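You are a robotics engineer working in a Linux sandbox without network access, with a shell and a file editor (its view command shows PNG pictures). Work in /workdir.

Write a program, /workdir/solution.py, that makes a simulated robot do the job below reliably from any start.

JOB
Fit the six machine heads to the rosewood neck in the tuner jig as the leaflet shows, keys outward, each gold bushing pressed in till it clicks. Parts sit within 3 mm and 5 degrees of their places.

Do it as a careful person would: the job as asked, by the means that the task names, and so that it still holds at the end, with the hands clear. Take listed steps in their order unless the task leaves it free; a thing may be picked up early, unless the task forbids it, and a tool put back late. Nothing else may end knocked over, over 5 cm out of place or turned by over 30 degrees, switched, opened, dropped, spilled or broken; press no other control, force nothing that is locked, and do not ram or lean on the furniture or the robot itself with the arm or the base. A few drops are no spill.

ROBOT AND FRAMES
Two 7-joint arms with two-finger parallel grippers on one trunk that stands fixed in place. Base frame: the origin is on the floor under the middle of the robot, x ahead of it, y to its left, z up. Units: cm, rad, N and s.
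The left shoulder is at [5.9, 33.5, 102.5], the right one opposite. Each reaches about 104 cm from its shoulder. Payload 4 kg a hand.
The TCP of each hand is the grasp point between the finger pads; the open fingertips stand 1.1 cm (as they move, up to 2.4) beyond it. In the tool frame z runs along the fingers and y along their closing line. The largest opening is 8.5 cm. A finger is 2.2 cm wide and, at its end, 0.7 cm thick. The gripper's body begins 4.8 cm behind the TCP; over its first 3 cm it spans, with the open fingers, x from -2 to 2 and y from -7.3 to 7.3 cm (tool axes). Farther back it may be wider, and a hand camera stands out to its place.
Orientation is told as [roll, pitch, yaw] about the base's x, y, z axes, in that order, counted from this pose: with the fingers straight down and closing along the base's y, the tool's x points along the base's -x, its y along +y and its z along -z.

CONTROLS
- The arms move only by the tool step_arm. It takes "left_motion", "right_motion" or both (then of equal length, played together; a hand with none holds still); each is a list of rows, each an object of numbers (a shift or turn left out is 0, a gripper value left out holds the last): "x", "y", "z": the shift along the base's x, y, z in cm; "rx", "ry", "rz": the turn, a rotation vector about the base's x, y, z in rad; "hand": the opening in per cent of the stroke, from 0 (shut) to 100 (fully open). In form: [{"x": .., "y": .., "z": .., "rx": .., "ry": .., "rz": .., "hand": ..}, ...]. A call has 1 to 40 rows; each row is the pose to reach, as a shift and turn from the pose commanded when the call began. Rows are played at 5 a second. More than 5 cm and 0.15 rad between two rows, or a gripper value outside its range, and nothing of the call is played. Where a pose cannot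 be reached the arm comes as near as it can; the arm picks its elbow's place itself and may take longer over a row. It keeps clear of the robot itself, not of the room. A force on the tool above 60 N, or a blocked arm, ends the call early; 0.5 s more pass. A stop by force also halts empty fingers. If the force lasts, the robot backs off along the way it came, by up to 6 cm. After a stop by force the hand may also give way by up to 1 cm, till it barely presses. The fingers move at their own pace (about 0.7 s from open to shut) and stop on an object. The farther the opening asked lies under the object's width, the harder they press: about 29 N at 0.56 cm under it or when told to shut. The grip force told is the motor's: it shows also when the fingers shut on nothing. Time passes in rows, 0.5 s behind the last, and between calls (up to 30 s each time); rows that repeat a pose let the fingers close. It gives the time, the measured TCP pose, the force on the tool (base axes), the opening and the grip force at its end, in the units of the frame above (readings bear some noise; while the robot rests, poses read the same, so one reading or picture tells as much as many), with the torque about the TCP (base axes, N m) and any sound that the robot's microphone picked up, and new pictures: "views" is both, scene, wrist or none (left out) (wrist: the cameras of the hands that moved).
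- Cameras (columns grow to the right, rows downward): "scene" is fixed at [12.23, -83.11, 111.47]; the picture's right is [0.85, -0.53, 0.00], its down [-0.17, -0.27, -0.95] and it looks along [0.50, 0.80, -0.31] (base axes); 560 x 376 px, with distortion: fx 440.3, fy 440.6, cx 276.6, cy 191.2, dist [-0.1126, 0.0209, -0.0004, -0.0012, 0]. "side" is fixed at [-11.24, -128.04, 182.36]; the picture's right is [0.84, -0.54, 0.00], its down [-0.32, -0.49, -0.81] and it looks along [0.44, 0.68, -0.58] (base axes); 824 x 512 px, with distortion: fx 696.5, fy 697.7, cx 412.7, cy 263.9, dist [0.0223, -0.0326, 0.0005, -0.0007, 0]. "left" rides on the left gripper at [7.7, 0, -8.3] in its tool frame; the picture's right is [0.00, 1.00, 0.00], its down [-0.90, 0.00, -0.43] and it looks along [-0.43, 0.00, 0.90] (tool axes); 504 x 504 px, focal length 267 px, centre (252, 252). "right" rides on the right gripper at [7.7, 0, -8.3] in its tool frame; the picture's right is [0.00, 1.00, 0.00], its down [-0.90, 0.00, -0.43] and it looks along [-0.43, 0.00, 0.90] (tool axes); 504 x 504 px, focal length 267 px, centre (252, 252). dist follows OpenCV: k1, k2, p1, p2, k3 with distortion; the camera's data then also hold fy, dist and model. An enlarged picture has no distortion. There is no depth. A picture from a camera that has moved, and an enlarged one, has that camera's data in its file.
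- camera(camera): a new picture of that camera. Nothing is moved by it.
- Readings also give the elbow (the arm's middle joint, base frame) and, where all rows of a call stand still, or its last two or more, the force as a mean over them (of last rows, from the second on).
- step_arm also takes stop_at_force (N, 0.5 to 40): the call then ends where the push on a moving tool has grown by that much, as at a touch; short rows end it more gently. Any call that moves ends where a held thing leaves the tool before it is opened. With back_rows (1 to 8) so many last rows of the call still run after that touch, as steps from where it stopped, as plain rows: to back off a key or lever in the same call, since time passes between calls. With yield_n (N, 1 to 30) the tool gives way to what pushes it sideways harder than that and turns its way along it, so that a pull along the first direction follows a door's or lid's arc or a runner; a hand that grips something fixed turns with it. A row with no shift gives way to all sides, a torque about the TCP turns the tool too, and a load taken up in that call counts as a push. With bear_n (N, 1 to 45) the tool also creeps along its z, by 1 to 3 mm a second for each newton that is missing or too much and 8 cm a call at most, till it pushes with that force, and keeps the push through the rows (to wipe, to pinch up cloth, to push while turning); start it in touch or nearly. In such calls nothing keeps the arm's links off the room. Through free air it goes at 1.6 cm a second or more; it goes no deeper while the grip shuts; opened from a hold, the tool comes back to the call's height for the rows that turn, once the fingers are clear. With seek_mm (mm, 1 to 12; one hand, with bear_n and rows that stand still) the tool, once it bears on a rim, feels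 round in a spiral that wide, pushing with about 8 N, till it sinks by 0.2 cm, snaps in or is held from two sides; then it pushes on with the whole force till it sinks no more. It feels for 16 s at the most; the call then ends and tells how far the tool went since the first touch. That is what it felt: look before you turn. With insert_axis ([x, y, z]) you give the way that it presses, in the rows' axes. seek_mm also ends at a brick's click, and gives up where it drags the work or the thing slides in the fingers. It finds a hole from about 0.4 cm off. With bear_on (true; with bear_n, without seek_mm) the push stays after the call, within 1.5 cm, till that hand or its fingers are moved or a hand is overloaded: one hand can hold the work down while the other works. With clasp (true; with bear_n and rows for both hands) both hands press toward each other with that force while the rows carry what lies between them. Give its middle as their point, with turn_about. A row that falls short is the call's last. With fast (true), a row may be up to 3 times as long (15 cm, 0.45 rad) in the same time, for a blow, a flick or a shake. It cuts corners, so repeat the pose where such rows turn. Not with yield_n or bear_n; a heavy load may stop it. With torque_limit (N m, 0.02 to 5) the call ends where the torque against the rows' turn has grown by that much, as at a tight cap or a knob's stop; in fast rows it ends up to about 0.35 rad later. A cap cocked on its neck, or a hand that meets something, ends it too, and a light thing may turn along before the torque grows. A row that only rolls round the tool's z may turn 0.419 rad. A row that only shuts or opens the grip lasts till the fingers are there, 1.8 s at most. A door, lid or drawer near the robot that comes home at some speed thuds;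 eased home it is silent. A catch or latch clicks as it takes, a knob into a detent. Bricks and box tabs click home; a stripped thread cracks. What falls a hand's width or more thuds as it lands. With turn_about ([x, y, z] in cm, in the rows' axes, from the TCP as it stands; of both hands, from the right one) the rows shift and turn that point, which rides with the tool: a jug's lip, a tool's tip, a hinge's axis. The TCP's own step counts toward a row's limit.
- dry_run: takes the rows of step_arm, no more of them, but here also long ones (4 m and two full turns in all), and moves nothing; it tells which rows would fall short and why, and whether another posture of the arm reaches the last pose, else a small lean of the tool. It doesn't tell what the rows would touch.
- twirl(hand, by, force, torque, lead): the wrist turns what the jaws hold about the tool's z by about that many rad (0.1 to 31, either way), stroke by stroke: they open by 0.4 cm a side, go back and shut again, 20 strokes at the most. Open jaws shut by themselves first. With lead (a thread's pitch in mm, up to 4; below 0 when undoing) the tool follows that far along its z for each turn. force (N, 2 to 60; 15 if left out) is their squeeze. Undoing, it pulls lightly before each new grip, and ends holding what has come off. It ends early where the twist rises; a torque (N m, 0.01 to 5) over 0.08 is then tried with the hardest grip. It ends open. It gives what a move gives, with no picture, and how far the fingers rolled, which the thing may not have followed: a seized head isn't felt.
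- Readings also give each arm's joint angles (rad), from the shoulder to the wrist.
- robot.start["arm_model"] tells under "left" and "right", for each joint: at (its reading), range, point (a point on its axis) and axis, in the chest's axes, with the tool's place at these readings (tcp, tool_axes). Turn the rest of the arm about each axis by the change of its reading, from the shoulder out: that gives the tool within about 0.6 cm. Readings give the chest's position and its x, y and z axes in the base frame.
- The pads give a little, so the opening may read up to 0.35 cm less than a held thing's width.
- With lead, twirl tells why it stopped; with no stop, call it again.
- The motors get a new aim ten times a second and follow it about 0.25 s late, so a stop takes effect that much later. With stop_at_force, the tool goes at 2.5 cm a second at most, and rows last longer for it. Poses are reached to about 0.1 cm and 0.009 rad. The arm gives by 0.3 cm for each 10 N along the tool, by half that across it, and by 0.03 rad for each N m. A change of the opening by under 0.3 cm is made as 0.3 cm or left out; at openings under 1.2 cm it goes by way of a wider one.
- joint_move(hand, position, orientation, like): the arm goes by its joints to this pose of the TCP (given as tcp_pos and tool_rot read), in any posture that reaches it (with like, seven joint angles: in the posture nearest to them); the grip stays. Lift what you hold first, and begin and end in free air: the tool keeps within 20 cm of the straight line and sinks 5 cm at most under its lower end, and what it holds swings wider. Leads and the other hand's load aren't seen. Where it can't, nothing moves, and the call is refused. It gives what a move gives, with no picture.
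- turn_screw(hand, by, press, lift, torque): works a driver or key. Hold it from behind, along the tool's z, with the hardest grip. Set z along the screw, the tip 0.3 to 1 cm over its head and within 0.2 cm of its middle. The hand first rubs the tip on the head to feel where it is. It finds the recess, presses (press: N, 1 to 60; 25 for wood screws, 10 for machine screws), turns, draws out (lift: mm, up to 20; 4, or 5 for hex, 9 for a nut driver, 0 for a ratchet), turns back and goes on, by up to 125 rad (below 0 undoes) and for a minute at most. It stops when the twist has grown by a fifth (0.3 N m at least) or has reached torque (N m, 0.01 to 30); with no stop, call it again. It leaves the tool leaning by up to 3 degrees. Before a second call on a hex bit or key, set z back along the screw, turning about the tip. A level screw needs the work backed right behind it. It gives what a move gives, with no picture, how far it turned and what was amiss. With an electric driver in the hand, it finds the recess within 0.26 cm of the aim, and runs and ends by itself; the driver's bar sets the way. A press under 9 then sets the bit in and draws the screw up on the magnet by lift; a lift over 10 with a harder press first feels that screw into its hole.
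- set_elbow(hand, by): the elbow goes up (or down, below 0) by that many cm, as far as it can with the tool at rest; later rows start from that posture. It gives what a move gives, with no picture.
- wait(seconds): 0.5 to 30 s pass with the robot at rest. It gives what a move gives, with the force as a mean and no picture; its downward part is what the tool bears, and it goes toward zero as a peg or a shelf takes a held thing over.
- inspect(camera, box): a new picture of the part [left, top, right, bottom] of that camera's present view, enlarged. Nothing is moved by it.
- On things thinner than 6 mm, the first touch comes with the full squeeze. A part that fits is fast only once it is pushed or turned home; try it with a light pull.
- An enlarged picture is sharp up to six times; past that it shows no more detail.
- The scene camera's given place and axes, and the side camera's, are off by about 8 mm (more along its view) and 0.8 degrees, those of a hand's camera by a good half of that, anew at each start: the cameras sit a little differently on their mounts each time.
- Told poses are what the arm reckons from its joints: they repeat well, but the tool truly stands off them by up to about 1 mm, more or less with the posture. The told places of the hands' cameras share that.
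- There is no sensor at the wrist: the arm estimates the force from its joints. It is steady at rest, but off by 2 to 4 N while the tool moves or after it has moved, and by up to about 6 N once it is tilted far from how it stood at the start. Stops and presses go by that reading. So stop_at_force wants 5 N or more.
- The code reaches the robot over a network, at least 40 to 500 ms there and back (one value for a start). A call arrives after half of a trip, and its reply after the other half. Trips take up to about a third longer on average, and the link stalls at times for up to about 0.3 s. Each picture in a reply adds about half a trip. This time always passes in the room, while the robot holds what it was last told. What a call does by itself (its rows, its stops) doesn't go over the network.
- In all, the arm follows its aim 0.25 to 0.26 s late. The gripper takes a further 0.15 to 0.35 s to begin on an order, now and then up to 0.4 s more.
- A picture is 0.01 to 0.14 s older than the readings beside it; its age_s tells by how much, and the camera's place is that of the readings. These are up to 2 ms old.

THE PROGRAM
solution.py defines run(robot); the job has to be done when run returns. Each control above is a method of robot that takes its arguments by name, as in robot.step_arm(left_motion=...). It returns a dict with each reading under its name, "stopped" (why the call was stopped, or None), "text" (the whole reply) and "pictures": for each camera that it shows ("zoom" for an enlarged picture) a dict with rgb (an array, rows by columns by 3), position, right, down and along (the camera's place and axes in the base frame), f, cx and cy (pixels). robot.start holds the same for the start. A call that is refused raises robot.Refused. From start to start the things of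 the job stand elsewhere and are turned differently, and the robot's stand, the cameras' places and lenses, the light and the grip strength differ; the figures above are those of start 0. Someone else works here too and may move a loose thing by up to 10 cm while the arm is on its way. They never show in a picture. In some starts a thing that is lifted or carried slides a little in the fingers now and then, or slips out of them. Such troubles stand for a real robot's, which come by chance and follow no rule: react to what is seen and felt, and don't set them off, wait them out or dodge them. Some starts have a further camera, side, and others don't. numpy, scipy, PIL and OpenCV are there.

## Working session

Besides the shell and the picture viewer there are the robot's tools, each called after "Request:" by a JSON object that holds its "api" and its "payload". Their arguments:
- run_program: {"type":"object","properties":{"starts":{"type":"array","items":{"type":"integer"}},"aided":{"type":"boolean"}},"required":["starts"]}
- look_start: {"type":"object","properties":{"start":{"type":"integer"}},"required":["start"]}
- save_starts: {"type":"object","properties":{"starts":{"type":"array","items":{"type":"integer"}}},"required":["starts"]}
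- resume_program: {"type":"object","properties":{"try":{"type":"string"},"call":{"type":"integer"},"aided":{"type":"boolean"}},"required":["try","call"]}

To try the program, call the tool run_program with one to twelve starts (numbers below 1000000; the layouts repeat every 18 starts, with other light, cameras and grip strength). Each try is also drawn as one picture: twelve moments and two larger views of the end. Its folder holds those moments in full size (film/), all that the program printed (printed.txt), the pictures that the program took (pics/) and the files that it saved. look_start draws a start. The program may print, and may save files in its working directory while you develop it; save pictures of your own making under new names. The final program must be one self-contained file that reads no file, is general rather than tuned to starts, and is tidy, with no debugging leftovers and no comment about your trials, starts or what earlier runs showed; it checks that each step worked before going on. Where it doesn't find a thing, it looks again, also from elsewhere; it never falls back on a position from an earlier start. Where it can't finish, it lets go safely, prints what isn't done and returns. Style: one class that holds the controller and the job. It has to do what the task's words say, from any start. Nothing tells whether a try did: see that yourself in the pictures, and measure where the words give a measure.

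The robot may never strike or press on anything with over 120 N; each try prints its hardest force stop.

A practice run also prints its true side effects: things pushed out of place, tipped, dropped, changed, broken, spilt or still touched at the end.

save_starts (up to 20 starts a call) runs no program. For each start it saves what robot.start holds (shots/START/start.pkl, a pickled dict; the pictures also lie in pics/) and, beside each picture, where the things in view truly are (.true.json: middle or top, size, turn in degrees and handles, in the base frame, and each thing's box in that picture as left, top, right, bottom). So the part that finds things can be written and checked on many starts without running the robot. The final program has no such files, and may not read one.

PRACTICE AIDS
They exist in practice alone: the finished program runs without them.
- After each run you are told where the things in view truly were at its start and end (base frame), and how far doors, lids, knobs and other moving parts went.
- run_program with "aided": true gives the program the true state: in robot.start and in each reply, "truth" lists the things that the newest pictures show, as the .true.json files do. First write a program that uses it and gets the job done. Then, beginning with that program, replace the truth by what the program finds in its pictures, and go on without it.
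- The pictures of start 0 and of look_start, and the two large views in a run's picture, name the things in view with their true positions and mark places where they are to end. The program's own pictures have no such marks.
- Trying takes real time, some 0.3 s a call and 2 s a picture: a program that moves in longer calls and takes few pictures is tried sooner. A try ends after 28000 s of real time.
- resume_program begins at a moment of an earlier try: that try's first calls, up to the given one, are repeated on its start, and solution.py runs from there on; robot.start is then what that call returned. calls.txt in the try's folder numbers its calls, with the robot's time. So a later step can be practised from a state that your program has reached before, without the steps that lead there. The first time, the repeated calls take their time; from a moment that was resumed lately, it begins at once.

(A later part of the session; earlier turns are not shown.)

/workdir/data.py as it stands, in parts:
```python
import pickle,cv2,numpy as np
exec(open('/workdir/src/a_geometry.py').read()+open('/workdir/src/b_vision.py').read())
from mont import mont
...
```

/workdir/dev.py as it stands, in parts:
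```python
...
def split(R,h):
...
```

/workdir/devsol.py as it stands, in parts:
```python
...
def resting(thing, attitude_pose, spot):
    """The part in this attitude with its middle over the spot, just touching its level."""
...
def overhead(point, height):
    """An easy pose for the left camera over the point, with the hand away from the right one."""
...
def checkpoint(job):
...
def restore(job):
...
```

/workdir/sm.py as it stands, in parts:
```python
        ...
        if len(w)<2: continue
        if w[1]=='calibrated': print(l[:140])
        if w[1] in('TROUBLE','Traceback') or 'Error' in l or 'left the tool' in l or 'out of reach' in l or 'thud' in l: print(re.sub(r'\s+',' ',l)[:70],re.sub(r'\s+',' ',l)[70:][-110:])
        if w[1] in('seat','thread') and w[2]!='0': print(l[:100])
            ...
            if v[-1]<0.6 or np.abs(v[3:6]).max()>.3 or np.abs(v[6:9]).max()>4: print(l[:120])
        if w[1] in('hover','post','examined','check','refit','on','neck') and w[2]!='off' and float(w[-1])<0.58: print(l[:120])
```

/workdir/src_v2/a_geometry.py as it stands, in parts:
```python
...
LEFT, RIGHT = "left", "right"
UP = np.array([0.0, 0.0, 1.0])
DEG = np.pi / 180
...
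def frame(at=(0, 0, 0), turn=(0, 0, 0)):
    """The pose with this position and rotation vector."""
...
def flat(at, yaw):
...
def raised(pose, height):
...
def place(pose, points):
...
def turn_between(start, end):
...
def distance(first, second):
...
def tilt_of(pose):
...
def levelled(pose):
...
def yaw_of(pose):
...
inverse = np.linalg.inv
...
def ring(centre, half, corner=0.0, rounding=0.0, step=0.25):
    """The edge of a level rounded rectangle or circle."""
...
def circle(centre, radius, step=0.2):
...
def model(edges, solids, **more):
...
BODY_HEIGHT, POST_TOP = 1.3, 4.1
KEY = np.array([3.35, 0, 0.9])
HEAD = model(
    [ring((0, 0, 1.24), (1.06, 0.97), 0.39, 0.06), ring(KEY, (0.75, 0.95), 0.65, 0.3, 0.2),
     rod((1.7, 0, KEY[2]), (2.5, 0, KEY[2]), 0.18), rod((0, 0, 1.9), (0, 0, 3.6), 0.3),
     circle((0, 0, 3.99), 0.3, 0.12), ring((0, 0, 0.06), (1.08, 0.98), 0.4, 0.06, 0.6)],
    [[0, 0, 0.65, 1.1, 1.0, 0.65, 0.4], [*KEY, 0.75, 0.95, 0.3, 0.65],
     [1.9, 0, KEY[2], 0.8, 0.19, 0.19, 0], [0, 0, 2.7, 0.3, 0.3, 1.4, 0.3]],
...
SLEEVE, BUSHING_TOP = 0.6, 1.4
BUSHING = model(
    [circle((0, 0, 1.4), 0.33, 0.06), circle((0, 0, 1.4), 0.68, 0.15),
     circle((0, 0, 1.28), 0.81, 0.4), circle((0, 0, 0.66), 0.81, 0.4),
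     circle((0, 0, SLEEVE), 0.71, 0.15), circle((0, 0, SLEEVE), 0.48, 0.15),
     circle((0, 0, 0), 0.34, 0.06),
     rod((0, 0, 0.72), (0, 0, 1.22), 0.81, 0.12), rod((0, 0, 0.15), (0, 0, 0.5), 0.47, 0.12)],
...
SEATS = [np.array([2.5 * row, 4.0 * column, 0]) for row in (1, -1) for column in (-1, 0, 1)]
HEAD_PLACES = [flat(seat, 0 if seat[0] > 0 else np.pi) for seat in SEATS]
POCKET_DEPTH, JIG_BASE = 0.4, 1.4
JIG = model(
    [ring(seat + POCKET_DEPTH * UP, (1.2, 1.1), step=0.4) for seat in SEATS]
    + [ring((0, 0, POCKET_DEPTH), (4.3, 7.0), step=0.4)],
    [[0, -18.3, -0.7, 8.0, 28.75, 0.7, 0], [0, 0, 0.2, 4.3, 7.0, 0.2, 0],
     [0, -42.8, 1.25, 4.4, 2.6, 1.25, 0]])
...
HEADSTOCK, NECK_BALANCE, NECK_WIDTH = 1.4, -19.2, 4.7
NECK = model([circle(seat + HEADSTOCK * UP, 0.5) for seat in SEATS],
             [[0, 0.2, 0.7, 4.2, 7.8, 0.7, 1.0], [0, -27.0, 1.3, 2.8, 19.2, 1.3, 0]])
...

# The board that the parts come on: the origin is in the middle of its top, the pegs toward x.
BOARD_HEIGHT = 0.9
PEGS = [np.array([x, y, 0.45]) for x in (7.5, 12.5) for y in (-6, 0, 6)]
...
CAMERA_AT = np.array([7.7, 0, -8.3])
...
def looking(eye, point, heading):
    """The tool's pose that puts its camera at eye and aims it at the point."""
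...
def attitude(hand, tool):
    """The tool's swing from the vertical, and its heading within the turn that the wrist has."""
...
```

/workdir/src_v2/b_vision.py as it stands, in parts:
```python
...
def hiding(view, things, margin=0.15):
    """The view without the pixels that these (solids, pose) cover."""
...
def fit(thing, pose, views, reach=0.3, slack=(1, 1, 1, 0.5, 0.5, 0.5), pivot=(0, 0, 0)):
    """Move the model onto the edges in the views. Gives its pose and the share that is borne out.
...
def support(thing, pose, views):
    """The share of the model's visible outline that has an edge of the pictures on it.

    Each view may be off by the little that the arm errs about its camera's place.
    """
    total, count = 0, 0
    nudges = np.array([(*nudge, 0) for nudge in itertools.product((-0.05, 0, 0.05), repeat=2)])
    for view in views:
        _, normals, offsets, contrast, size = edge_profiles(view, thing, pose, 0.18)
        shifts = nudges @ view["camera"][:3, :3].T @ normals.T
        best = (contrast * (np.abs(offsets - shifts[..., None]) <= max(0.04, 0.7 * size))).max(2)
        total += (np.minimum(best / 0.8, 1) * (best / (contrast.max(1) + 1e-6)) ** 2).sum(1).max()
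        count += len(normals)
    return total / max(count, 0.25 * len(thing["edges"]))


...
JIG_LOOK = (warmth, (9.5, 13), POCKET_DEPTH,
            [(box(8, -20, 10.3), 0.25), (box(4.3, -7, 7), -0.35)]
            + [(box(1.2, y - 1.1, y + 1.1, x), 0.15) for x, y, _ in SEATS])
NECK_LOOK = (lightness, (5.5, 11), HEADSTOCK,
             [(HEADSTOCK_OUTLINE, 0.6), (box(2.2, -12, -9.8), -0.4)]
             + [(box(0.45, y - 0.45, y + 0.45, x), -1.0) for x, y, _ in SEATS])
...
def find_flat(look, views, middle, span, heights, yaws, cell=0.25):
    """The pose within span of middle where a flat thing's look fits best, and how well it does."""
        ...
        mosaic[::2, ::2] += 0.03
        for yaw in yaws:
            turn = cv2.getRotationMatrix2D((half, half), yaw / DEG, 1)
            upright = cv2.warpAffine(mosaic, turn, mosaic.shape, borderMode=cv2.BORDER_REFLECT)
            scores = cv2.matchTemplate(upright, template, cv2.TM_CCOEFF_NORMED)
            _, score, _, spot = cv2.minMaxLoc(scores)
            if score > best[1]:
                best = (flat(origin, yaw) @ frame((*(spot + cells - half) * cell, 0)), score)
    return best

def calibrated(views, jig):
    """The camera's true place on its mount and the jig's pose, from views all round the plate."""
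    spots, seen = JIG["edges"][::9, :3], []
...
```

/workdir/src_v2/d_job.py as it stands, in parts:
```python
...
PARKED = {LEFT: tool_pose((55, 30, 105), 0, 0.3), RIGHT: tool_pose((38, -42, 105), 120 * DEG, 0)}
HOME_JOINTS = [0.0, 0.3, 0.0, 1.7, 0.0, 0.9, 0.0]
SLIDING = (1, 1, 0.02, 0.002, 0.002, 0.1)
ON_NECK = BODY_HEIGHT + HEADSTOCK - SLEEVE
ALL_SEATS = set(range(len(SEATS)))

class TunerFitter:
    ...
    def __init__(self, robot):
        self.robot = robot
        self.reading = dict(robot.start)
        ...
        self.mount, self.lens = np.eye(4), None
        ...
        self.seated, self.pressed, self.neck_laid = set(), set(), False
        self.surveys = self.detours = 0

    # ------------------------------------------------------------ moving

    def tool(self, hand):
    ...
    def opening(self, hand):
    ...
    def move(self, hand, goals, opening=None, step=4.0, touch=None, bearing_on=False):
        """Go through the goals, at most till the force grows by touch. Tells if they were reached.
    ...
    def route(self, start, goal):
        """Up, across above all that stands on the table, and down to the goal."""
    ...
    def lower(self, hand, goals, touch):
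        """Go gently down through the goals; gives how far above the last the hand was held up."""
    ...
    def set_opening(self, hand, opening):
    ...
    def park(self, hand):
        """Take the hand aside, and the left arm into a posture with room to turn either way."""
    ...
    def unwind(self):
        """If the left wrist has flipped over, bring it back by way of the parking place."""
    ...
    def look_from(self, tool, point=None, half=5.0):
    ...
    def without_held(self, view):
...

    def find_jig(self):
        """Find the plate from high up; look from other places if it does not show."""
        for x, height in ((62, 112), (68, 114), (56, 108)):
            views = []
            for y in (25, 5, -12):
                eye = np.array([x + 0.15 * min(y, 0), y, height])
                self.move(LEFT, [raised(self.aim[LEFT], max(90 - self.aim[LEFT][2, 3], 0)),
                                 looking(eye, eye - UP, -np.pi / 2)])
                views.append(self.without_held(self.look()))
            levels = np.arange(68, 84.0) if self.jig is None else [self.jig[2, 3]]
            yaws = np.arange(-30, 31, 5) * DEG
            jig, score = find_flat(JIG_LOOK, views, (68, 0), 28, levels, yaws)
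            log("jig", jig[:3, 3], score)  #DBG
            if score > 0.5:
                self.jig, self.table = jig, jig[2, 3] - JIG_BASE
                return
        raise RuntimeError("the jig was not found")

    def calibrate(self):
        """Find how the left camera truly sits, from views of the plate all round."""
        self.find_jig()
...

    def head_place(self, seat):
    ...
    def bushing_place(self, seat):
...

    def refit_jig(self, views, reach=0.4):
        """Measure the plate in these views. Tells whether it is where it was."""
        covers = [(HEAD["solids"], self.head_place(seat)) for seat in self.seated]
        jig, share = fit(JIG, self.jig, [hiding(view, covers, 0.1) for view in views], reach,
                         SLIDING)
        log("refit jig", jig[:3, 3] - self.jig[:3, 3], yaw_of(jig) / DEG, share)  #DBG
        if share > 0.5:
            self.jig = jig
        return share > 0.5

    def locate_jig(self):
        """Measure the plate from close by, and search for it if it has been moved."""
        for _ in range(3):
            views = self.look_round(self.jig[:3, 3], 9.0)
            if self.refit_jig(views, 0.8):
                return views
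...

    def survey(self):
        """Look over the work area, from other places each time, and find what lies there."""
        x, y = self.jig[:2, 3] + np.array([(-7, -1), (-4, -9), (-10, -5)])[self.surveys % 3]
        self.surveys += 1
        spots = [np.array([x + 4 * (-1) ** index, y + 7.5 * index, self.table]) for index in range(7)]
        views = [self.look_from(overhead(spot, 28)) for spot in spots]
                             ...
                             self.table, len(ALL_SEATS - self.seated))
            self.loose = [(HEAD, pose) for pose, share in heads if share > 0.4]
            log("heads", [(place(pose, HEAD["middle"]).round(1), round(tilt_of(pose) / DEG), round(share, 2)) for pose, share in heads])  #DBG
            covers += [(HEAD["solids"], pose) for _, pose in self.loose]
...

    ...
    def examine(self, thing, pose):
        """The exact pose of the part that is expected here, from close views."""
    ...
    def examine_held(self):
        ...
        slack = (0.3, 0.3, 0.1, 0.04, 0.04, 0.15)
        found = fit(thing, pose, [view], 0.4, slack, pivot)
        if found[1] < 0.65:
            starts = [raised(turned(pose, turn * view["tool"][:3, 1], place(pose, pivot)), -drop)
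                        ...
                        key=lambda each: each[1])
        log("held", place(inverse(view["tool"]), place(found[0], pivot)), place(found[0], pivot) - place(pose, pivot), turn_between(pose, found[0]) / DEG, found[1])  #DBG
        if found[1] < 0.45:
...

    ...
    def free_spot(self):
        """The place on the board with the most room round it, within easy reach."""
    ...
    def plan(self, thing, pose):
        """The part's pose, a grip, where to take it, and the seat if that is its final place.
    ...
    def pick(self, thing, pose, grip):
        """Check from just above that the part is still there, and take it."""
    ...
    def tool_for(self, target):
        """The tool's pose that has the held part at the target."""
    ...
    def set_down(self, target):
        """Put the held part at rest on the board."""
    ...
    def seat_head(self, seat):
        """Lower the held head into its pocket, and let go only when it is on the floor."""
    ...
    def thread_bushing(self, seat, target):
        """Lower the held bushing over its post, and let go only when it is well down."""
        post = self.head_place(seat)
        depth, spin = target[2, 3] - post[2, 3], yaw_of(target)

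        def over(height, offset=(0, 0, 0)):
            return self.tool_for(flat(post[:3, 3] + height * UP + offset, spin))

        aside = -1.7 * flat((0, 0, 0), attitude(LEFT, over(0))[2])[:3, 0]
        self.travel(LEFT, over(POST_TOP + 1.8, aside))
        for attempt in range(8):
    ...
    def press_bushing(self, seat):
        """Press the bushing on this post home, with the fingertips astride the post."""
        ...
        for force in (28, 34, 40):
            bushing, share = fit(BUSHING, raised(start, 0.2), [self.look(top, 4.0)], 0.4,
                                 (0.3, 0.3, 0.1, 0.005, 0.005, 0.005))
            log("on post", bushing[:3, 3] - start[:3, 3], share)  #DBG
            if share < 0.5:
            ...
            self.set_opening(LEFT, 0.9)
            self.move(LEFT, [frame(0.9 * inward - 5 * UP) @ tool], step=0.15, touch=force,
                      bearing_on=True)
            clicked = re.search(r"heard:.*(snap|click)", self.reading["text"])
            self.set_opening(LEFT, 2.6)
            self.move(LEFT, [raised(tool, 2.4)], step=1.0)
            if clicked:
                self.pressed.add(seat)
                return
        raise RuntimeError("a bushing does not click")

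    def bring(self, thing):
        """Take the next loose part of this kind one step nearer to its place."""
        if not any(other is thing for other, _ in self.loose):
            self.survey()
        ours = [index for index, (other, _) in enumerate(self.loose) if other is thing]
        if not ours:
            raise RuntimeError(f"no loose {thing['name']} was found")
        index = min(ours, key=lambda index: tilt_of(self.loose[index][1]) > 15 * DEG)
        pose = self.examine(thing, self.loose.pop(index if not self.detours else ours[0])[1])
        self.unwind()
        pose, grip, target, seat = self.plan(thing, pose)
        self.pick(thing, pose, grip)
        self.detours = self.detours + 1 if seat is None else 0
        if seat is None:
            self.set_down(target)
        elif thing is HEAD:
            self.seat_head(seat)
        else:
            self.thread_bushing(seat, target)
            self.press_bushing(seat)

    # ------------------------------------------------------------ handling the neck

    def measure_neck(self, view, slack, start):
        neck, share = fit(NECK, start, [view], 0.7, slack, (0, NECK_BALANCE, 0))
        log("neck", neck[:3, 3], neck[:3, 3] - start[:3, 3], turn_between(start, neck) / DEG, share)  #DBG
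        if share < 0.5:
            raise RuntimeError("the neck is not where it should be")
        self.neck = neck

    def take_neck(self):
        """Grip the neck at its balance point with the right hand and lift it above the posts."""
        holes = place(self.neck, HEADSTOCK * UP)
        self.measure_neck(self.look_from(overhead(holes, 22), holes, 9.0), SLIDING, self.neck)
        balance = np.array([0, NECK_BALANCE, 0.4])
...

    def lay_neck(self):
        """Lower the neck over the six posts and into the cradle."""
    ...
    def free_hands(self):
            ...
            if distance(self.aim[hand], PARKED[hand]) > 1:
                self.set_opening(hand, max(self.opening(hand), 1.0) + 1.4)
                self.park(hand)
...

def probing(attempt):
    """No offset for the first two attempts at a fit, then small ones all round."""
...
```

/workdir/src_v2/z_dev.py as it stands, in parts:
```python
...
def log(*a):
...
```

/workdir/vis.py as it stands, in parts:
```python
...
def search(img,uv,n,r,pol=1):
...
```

View /tmp/m.png

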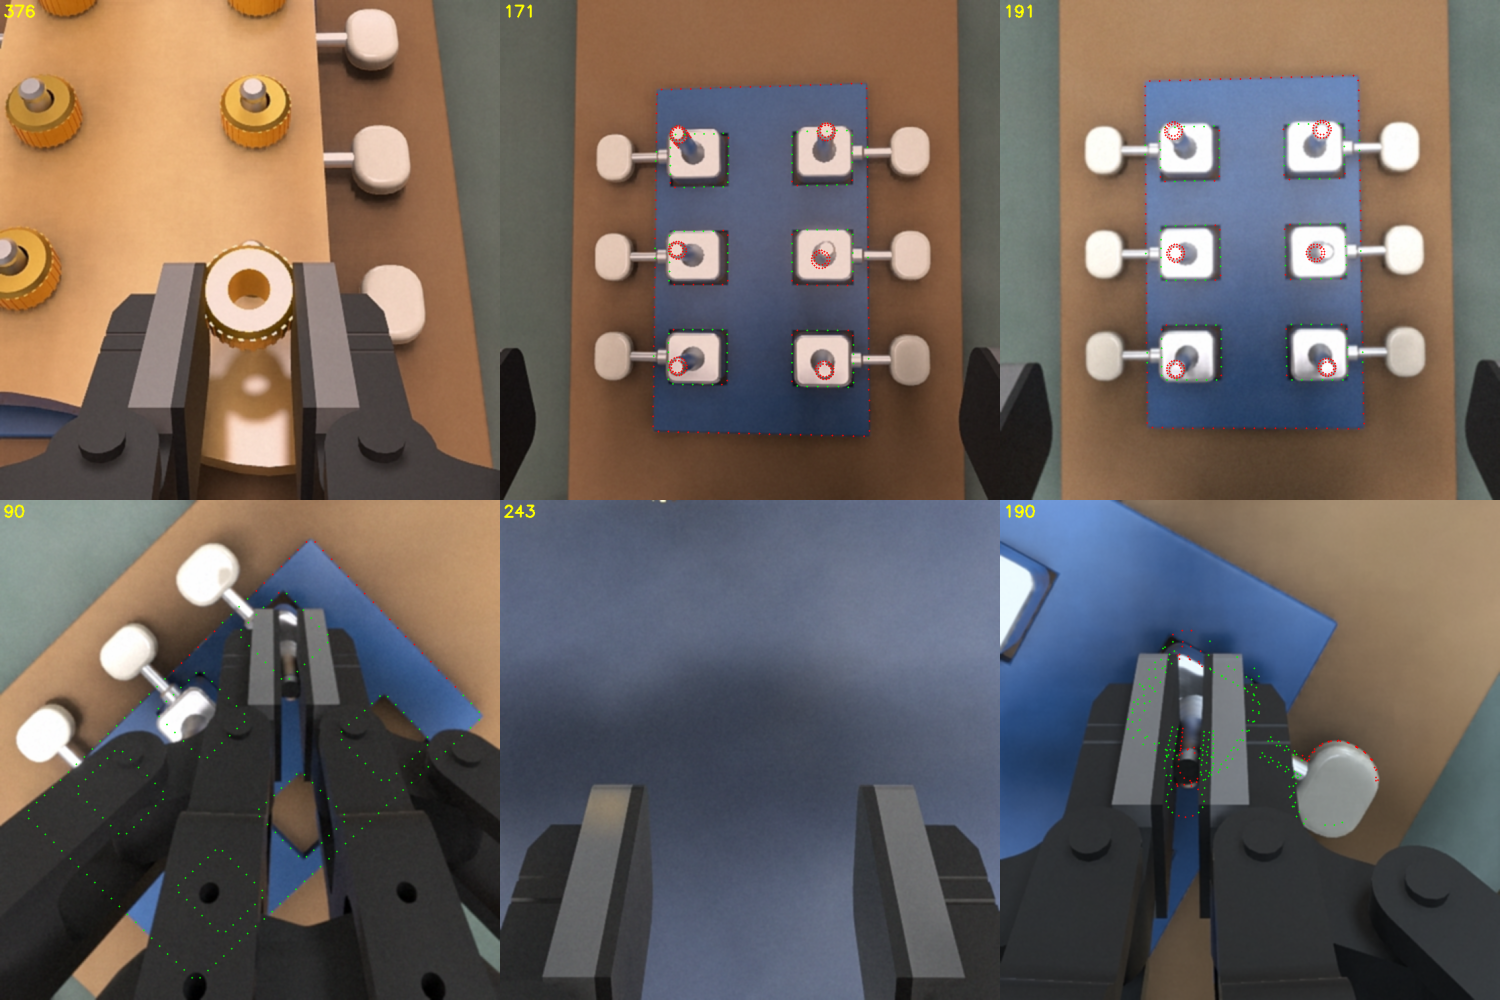

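```bash
cd /workdir && cat > sl.py <<'E'
import sys,glob,re
for d in sorted(glob.glob(f'runs/{sys.argv[1]}_start*')):
    L=open(d+'/log.txt').read().splitlines(); out=[]; first=False
    for k,l in enumerate(L):
        w=l.split()
        if len(w)<2: continue
        if w[1]=='hover': first=True
        if w[1]=='held' and first and 'truth' in L[k-1]:
            first=False; T=eval(L[k-1].split('truth')[1]); t=max(T,key=lambda t:t[1][2])
            out.append('%s%.1f/%d'%(t[0][0],t[1][2],t[2])+('(%.2f)'%float(w[-1])))
    print(d[5:],*out)
E
python3 sl.py 014; python3 sl.py 013; grep -B3 "left the tool" runs/014_start*/log.txt | grep -v dry | grep "grip\|left the" | sed 's/  */ /g' | cut -c1-140
```

```text
014_start1 m79.1/0(0.94) m79.1/0(0.87) m79.1/0(0.86) m79.1/0(0.87) m79.0/0(0.70) m80.0/1(0.70) m79.1/0(0.73) m79.1/0(0.76) g81.1/0(0.84) g81.1/1(0.83) g81.1/1(0.87) g81.1/1(0.86) g81.1/0(0.79) g81.1/0(0.79)
014_start10 m79.0/0(0.91) m79.0/0(0.90) m79.0/0(0.95) m79.1/0(0.70) m79.1/0(0.88) m79.1/0(0.88) g81.1/0(0.81) g81.1/0(0.79) g81.1/1(0.80) g81.2/1(0.84) g81.1/4(0.89) g81.0/1(0.77)
014_start3 m79.0/0(0.92) m79.0/0(0.86) m79.0/0(0.85) m79.0/0(0.78) m79.0/0(0.84) m79.0/0(0.70) g81.1/0(0.88) g81.2/0(0.81) g81.1/0(0.83) g81.1/0(0.85) g81.1/1(0.87) g78.6/180(0.69) g78.8/105(0.65) g81.1/2(0.89) g78.6/105(0.71) g81.1/2(0.90) g81.2/0(0.87)
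014_start6 m79.0/0(0.94) m79.0/0(0.96) m79.0/0(0.89) m79.1/0(0.88) m79.1/0(0.78) m78.9/90(0.81) m79.9/1(0.83) m79.0/0(0.78) g81.1/0(0.83) g81.1/0(0.83) g81.1/0(0.84) g81.1/0(0.86) g81.1/1(0.85) g81.0/3(0.81) g81.1/0(0.89)
014_start7 m79.0/0(0.86) m79.1/0(0.91) m79.1/0(0.87) m79.1/0(0.72) m79.1/0(0.91) m80.0/2(0.94) m79.0/0(0.80) g81.1/0(0.80) g81.1/0(0.85) g81.1/0(0.86) g81.1/0(0.85) g81.1/1(0.83) g81.1/1(0.85)
014_start9 m79.1/0(0.84) m79.1/0(0.83) m79.0/0(0.91) m79.0/0(0.76) m79.1/0(0.73) m79.0/0(0.65) g81.1/0(0.82) g81.1/0(0.90) g81.1/0(0.82) g81.1/0(0.83) g78.8/105(0.56) g81.2/2(0.89) g81.1/0(0.87) g81.1/0(0.87)
013_start4 m79.0/0(0.93) m79.0/0(0.97) m79.0/0(0.66) m79.0/0(0.90) m79.0/0(0.66) m79.1/0(0.72) g81.1/0(0.82) g81.2/1(0.86) g81.1/1(0.87) g81.1/1(0.77) g81.1/1(0.86) g81.1/0(0.84)
runs/014_start1/log.txt-[67] grip left 0 0.59 None [0.2, 0.4, 1.9] []
runs/014_start1/log.txt:[68] move left [75.37 -3.17 84.21] [-11.89 15.71 0.72] [-0.26 0.34 4.98] [0.4, 0.8, 1.4] 0.00 stopped in row 5 (left
runs/014_start1/log.txt-[155] grip left 0 0.59 None [-0.2, 1.3, 1.1] []
runs/014_start1/log.txt:[156] move left [70.47 -6.5 84.3 ] [-0.03 -0.02 0.03] [ 0.06 -0.03 -0.02] [0.7, 1.1, 1.6] 0.00 stopped in row 14 (le
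runs/014_start3/log.txt-[434] grip left 0 1.60 None [-1.1, 0.3, 1.4] []
runs/014_start3/log.txt:[435] move left [69.08 -3.43 84.13] [-1.4 10.64 0.85] [ 0.65 1.07 23.43] [0.6, 3.2, 0.1] 0.00 stopped in row 9 (left
```

```bash
cd /workdir && python3 - <<'E'
def sub(s,a,b):
    assert s.count(a)==1,(s.count(a),a); return s.replace(a,b)
def cut(s,a,b,new):
    i=s.index(a); j=s.index(b,i); return s[:i]+new+s[j:]
a=open('src/a_geometry.py').read()
a=sub(a,'''
# The board that the parts come on''','''
# What still shows of the six heads when the neck lies on them, in the jig's frame.
KEYS_AND_TIPS = model(
    [ring(place(pose, KEY), (0.75, 0.95), 0.65, 0.3, 0.2) for pose in HEAD_PLACES]
    + [circle(seat + 3.99 * UP, 0.3) for seat in SEATS],
    NECK["solids"] + (0, 0, BODY_HEIGHT, 0, 0, 0, 0))

# The board that the parts come on''')
open('src/a_geometry.py','w').write(a)
b=open('src/b_vision.py').read()
b=sub(b,'max(count, 0.25 * len(thing["edges"]))','max(count, min(0.25 * len(thing["edges"]), 32))')
b=sub(b,'    return best\n\ndef calibrated','    return best\n\n\ndef calibrated')
if not b.endswith('\n'): b+='\n'
open('src/b_vision.py','w').write(b)
d=open('src/d_job.py').read()
d=sub(d,'''        self.surveys = self.detours = 0
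''','''        self.surveys = self.detours = 0
        self.just_surveyed = self.finished = False
''')
d=cut(d,'    def find_jig(self):','    def calibrate(self):','''    def find_jig(self):
        """Find the plate, or the headstock on it, from high up; look from other places if need be."""
        look, rise = (NECK_LOOK, BODY_HEIGHT) if self.neck_laid else (JIG_LOOK, 0)
        levels = np.arange(68, 84.0) if self.jig is None else [self.jig[2, 3] + rise]
        for x, height in ((62, 112), (68, 114), (56, 108)):
            views = []
            for y in (25, 5, -12):
                eye = np.array([x + 0.15 * min(y, 0), y, height])
                self.move(LEFT, [raised(self.aim[LEFT], max(90 - self.aim[LEFT][2, 3], 0)),
                                 looking(eye, eye - UP, -np.pi / 2)])
                views.append(self.without_held(self.look()))
            pose, score = find_flat(look, views, (68, 0), 28, levels, np.arange(-30, 31, 5) * DEG)
            log("jig", pose[:3, 3], score)  #DBG
            if score > 0.5:
                self.jig = raised(pose, -rise)
                self.table = self.jig[2, 3] - JIG_BASE
                return
        raise RuntimeError("the jig was not found")

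''')
d=cut(d,'    def refit_jig(self','    def locate_jig','''    def refit_jig(self, views, reach=0.4):
        """Measure the plate, or the heads in it, in these views. Tells whether it was found."""
        if self.neck_laid:
            jig, share = fit(KEYS_AND_TIPS, self.jig, views, reach, SLIDING)
            self.neck = raised(jig, BODY_HEIGHT)
        else:
            covers = [(HEAD["solids"], self.head_place(seat)) for seat in self.seated]
            views = [hiding(view, covers, 0.1) for view in views]
            jig, share = fit(JIG, self.jig, views, reach, SLIDING)
        log("refit jig", jig[:3, 3] - self.jig[:3, 3], yaw_of(jig) / DEG, share)  #DBG
        if share > 0.5:
            self.jig = jig
        return share > 0.5

''')
d=sub(d,'''        self.surveys += 1
''','''        self.surveys, self.just_surveyed = self.surveys + 1, True
''')
d=sub(d,'''            self.loose = [(HEAD, pose) for pose, share in heads if share > 0.4]
''','''            poses = [pose for pose, share in heads if share > 0.4]
            poses.sort(key=lambda pose: (distance(pose, self.jig) > 9, tilt_of(pose) > 15 * DEG))
            self.loose = [(HEAD, pose) for pose in poses]
''')
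d=cut(d,'        found = fit(thing, pose, [view], 0.4, slack, pivot)\n','        log("held"','''        found, far = (fit(thing, pose, [view], reach, slack, pivot) for reach in (0.4, 1.0))
        found = far if far[1] > found[1] + 0.12 else found
''')
d=sub(d,'''        aside = -1.7 * flat((0, 0, 0), attitude(LEFT, over(0))[2])[:3, 0]
''','''        sight = place(over(0), CAMERA_AT) - place(post, BUSHING_TOP * UP)
        forward = flat((0, 0, 0), attitude(LEFT, over(0))[2])[:3, 0]
        aside = 2.3 * sight / sight[2] * (1, 1, 0) - 2.1 * forward
''')
d=sub(d,'''        post = self.head_place(seat)
        depth, spin''','''        post = self.head_place(seat)
        depth, spin''')
d=sub(d,'''        """Lower the held bushing over its post, and let go only when it is well down."""
''','''        """Lower the held bushing over its post, and let go only when it is well down.

        It is first held a little aside, where the camera sees both it and the post's tip.
        """
''')
d=cut(d,'''            self.move(LEFT, [frame(0.9 * inward''','    # ------------------------------------------------------------ handling the neck','''            self.move(LEFT, [frame(0.9 * inward - 5 * UP) @ tool], step=0.15, touch=force,
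                      bearing_on=True)
            clicked = re.search(r"heard:.*(snap|click)", self.reading["text"])
            height = self.tool(LEFT)[2, 3] - tool[2, 3]
            log("press", force, bool(clicked), height, self.opening(LEFT))  #DBG
            self.set_opening(LEFT, 2.6)
            self.move(LEFT, [raised(tool, 2.4)], step=1.0)
            if clicked or (force == 40 and abs(height) < 0.15):
                self.pressed.add(seat)
                return
        raise RuntimeError("a bushing does not click")

    def choose(self, thing):
        """The plan for the first loose part of this kind that is found again and can be gripped."""
        if not any(other is thing for other, _ in self.loose):
            self.survey()
        for _ in range(sum(other is thing for other, _ in self.loose)):
            pose = self.loose.pop([other is thing for other, _ in self.loose].index(True))[1]
            try:
                pose = self.examine(thing, pose)
                self.unwind()
                return self.plan(thing, pose)
            except RuntimeError as trouble:
                log("SKIP", trouble)  #DBG
                if not self.just_surveyed:
                    raise
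                print("Passing over a part:", trouble)
                self.loose.append((thing, pose))
        raise RuntimeError(f"no {thing['name']} was found that can be gripped")

    def bring(self, thing):
        """Take the next loose part of this kind one step nearer to its place."""
        pose, grip, target, seat = self.choose(thing)
        self.just_surveyed = False
        self.pick(thing, pose, grip)
        self.detours = self.detours + 1 if seat is None else 0
        if seat is None:
            self.set_down(target)
        elif thing is HEAD:
            self.seat_head(seat)
        else:
            self.thread_bushing(seat, target)
            self.press_bushing(seat)

''')
d=cut(d,'''    def lay_neck(self):''','def probing(','''    def put_neck_back(self):
        home = self.neck_home @ inverse(self.neck_in_hand)
        self.move(RIGHT, self.route(self.aim[RIGHT], raised(home, 2)), step=1.5)
        self.lower(RIGHT, [home], 8)
        self.neck, self.neck_in_hand = self.neck_home, None
        self.set_opening(RIGHT, 7.2)
        self.park(RIGHT)

    def lay_neck(self):
        """Lower the neck over the six posts and into the cradle."""
        self.take_neck()
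        tips = place(self.jig, POST_TOP * UP)
        if not self.refit_jig([self.look_from(overhead(tips, 20), tips, 8.5)]):
            raise RuntimeError("the jig is not where it was")

        def take_to(height, offset=(0, 0, 0), **options):
            """Move the neck to this height over the jig; gives how far above that it stays."""
            target = frame(height * UP + offset) @ self.jig
            goal = target @ inverse(self.neck_in_hand)
            self.move(RIGHT, [goal], **options)
            if abs(self.opening(RIGHT) - NECK_WIDTH) > 0.5:
                raise RuntimeError("the neck has left the fingers")
            self.measure_neck(self.look(tips, 8.5), IN_GRIP, self.tool(RIGHT) @ self.neck_in_hand)
            log("neck off", self.neck[:3, 3] - target[:3, 3], turn_between(target, self.neck) / DEG, self.tool(RIGHT)[2, 3] - goal[2, 3])  #DBG
            return max(self.neck[2, 3] - target[2, 3], self.tool(RIGHT)[2, 3] - goal[2, 3])

        for attempt in range(6):
            for height in (POST_TOP + 1.5, POST_TOP + 0.6):
                take_to(height, step=1.5)
                self.neck_in_hand = inverse(self.tool(RIGHT)) @ self.neck
            if all(take_to(height, probing(attempt), step=0.3, touch=10, bearing_on=True) < 0.4
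                   for height in (POST_TOP - 1.0, BODY_HEIGHT)):
                break
        else:
            raise RuntimeError("the neck does not go over the posts")
        self.neck_in_hand = None
        self.set_opening(RIGHT, 7.2)
        self.park(RIGHT)
        laid = raised(self.jig, BODY_HEIGHT)
        self.measure_neck(self.look(tips, 8.5), IN_GRIP, laid)
        if distance(self.neck, laid) > 0.4 or abs(yaw_of(self.neck) - yaw_of(laid)) > 1.2 * DEG:
            raise RuntimeError("the neck does not lie in its place")
        self.neck_laid = True

    # ------------------------------------------------------------ the leaflet's steps

    def check_heads(self):
        """Look which pockets hold a head as they should."""
        views = self.locate_jig()
        self.seated = set()
        for seat in ALL_SEATS:
            target = self.head_place(seat)
            head, share = fit(HEAD, target, views, 0.4)
            turn = np.linalg.norm(turn_between(target, head))
            log("check", seat, head[:3, 3] - target[:3, 3], turn_between(target, head) / DEG, share)  #DBG
            if share > 0.55 and distance(head, target) < 0.33 and turn < 7 * DEG:
                self.seated.add(seat)

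    def check_bushings(self):
        """Look which posts bear a bushing, and press those that have not clicked."""
        views = self.locate_jig()
        for seat in sorted(ALL_SEATS):
            target = self.bushing_place(seat)
            bushing, share = fit(BUSHING, target, views, 0.4, ON_POST)
            log("check", seat, bushing[:3, 3] - target[:3, 3], share)  #DBG
            if share < 0.5 or distance(bushing, target) > 0.5:
                self.pressed.discard(seat)
            elif seat not in self.pressed:
                self.press_bushing(seat)

    def free_hands(self):
        """Put down what the hands still hold, and take them up and away."""
        if self.held and self.opening(LEFT) > 0.3:
            thing, in_tool = self.held
            pose = self.tool(LEFT) @ in_tool
            target = resting(thing, levelled(pose) if tilt_of(pose) < 0.7 else pose, self.free_spot())
            self.move(LEFT, self.route(self.aim[LEFT], raised(self.tool_for(target), 3)), step=2.5)
            self.lower(LEFT, [self.tool_for(target)], 6)
        self.held = None
        if self.neck_in_hand is not None and self.opening(RIGHT) > NECK_WIDTH - 0.5:
            self.put_neck_back()
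        self.neck_in_hand = None
        for hand in (RIGHT, LEFT):
            if distance(self.aim[hand], PARKED[hand]) > 1:
                self.set_opening(hand, max(self.opening(hand), 1.0) + 1.4)
                self.park(hand)

    def take_stock(self):
        """See afresh how far the job has come and where the loose things lie."""
        if self.board is None:
            self.calibrate()
        elif self.neck_laid:
            self.check_bushings()
        elif self.neck_moved:
            self.survey()
            if distance(self.neck, self.jig) < 11:
                self.take_neck()
                self.put_neck_back()
            self.neck_moved = False
        if self.board is not None and not self.neck_laid:
            self.check_heads()
        if self.pressed != ALL_SEATS:
            self.survey()

    def next_step(self):
        checkpoint(self)  #DBG
        if self.seated != ALL_SEATS:
            self.bring(HEAD)
        elif not self.neck_laid:
            self.check_heads()
            if self.seated == ALL_SEATS:
                self.lay_neck()
        elif self.pressed != ALL_SEATS:
            self.bring(BUSHING)
        else:
            self.check_bushings()
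            self.finished = self.pressed == ALL_SEATS

    def work(self):
        """Take step after step, till the job is done or many in a row have brought nothing."""
        troubled, best, in_vain = True, 0, 0
        troubled = not restore(self)  #DBG
        while not self.finished and in_vain < 14:
            try:
                if troubled:
                    self.free_hands()
                    self.take_stock()
                troubled = False
                self.next_step()
            except (RuntimeError, self.robot.Refused) as trouble:
                print("Looking afresh:", trouble)
                log("TROUBLE", trouble)  #DBG
                troubled, self.detours = True, 0
            progress = len(self.seated) + self.neck_laid + len(self.pressed)
            best, in_vain = max(best, progress), 0 if progress > best else in_vain + 1
        self.free_hands()
        if self.finished:
            print("Done: six machine heads are fitted and six bushings pressed in.")
        else:
            print(f"Not done: {len(ALL_SEATS - self.seated)} machine heads are not in their pockets,",
                  f"the neck is {'laid' if self.neck_laid else 'not laid'},",
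                  f"{len(ALL_SEATS - self.pressed)} bushings are not pressed in.")


''')
d=sub(d,'''        self.just_surveyed = self.finished = False
''','''        self.just_surveyed = self.neck_moved = self.finished = False
''')
d=sub(d,'''        holes = place(self.neck, HEADSTOCK * UP)
        self.measure_neck(self.look_from''','''        holes, self.neck_moved = place(self.neck, HEADSTOCK * UP), True
        self.measure_neck(self.look_from''')
d=sub(d,'''ON_NECK = BODY''','''IN_GRIP = (0.3, 0.4, 0.15, 0.03, 0.004, 0.02)
ON_POST = (0.3, 0.3, 0.1, 0.005, 0.005, 0.005)
ON_NECK = BODY''')
d=sub(d,'''SLIDING = (1''','''
# How far a fit may move a thing: along the base's axes, then about them.
SLIDING = (1''')
d=sub(d,'ON_NECK = BODY','\nON_NECK = BODY')
d=sub(d,'''            bushing, share = fit(BUSHING, raised(start, 0.2), [self.look(top, 4.0)], 0.4,
                                 (0.3, 0.3, 0.1, 0.005, 0.005, 0.005))
''','''            bushing, share = fit(BUSHING, raised(start, 0.1), [self.look(top, 4.0)], 0.4, ON_POST)
''')
d=sub(d,'''                self.set_opening(hand, max(self.opening(hand), 1.0) + 1.4)''','''                self.set_opening(hand, max(self.opening(hand), 1.0) + 1.4)''')
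open('src/d_job.py','w').write(d)
E
sed -i "s/'refit','on','neck')/'refit','on','neck','found')/; s/if w\[1\] in('TROUBLE','Traceback')/if w[1]=='press' and w[3]!='True' or w[1] in('TROUBLE','Traceback','SKIP')/; s/if w\[1\]=='calibrated': print(l\[:140\])/if w[1]=='calibrated' and float(w[-1])>.035: print(l[:140])/" sm.py
python3 - <<'E'
s=open('/workdir/sm.py').read()
s=s.replace("print(re.sub(r'\\s+',' ',l)[:70],re.sub(r'\\s+',' ',l)[70:][-110:])","print(w[0],'SLIP',w[2],re.search(r'row \\d+',l)[0]) if 'left the tool' in l else print(re.sub(r'\\s+',' ',l)[:60],re.sub(r'\\s+',' ',l)[60:][-90:])")
open('/workdir/sm.py','w').write(s)
E
python3 build.py; python3 -c "
exec(open('/workdir/devsol.py').read())"
```

```text
1576 lines
```

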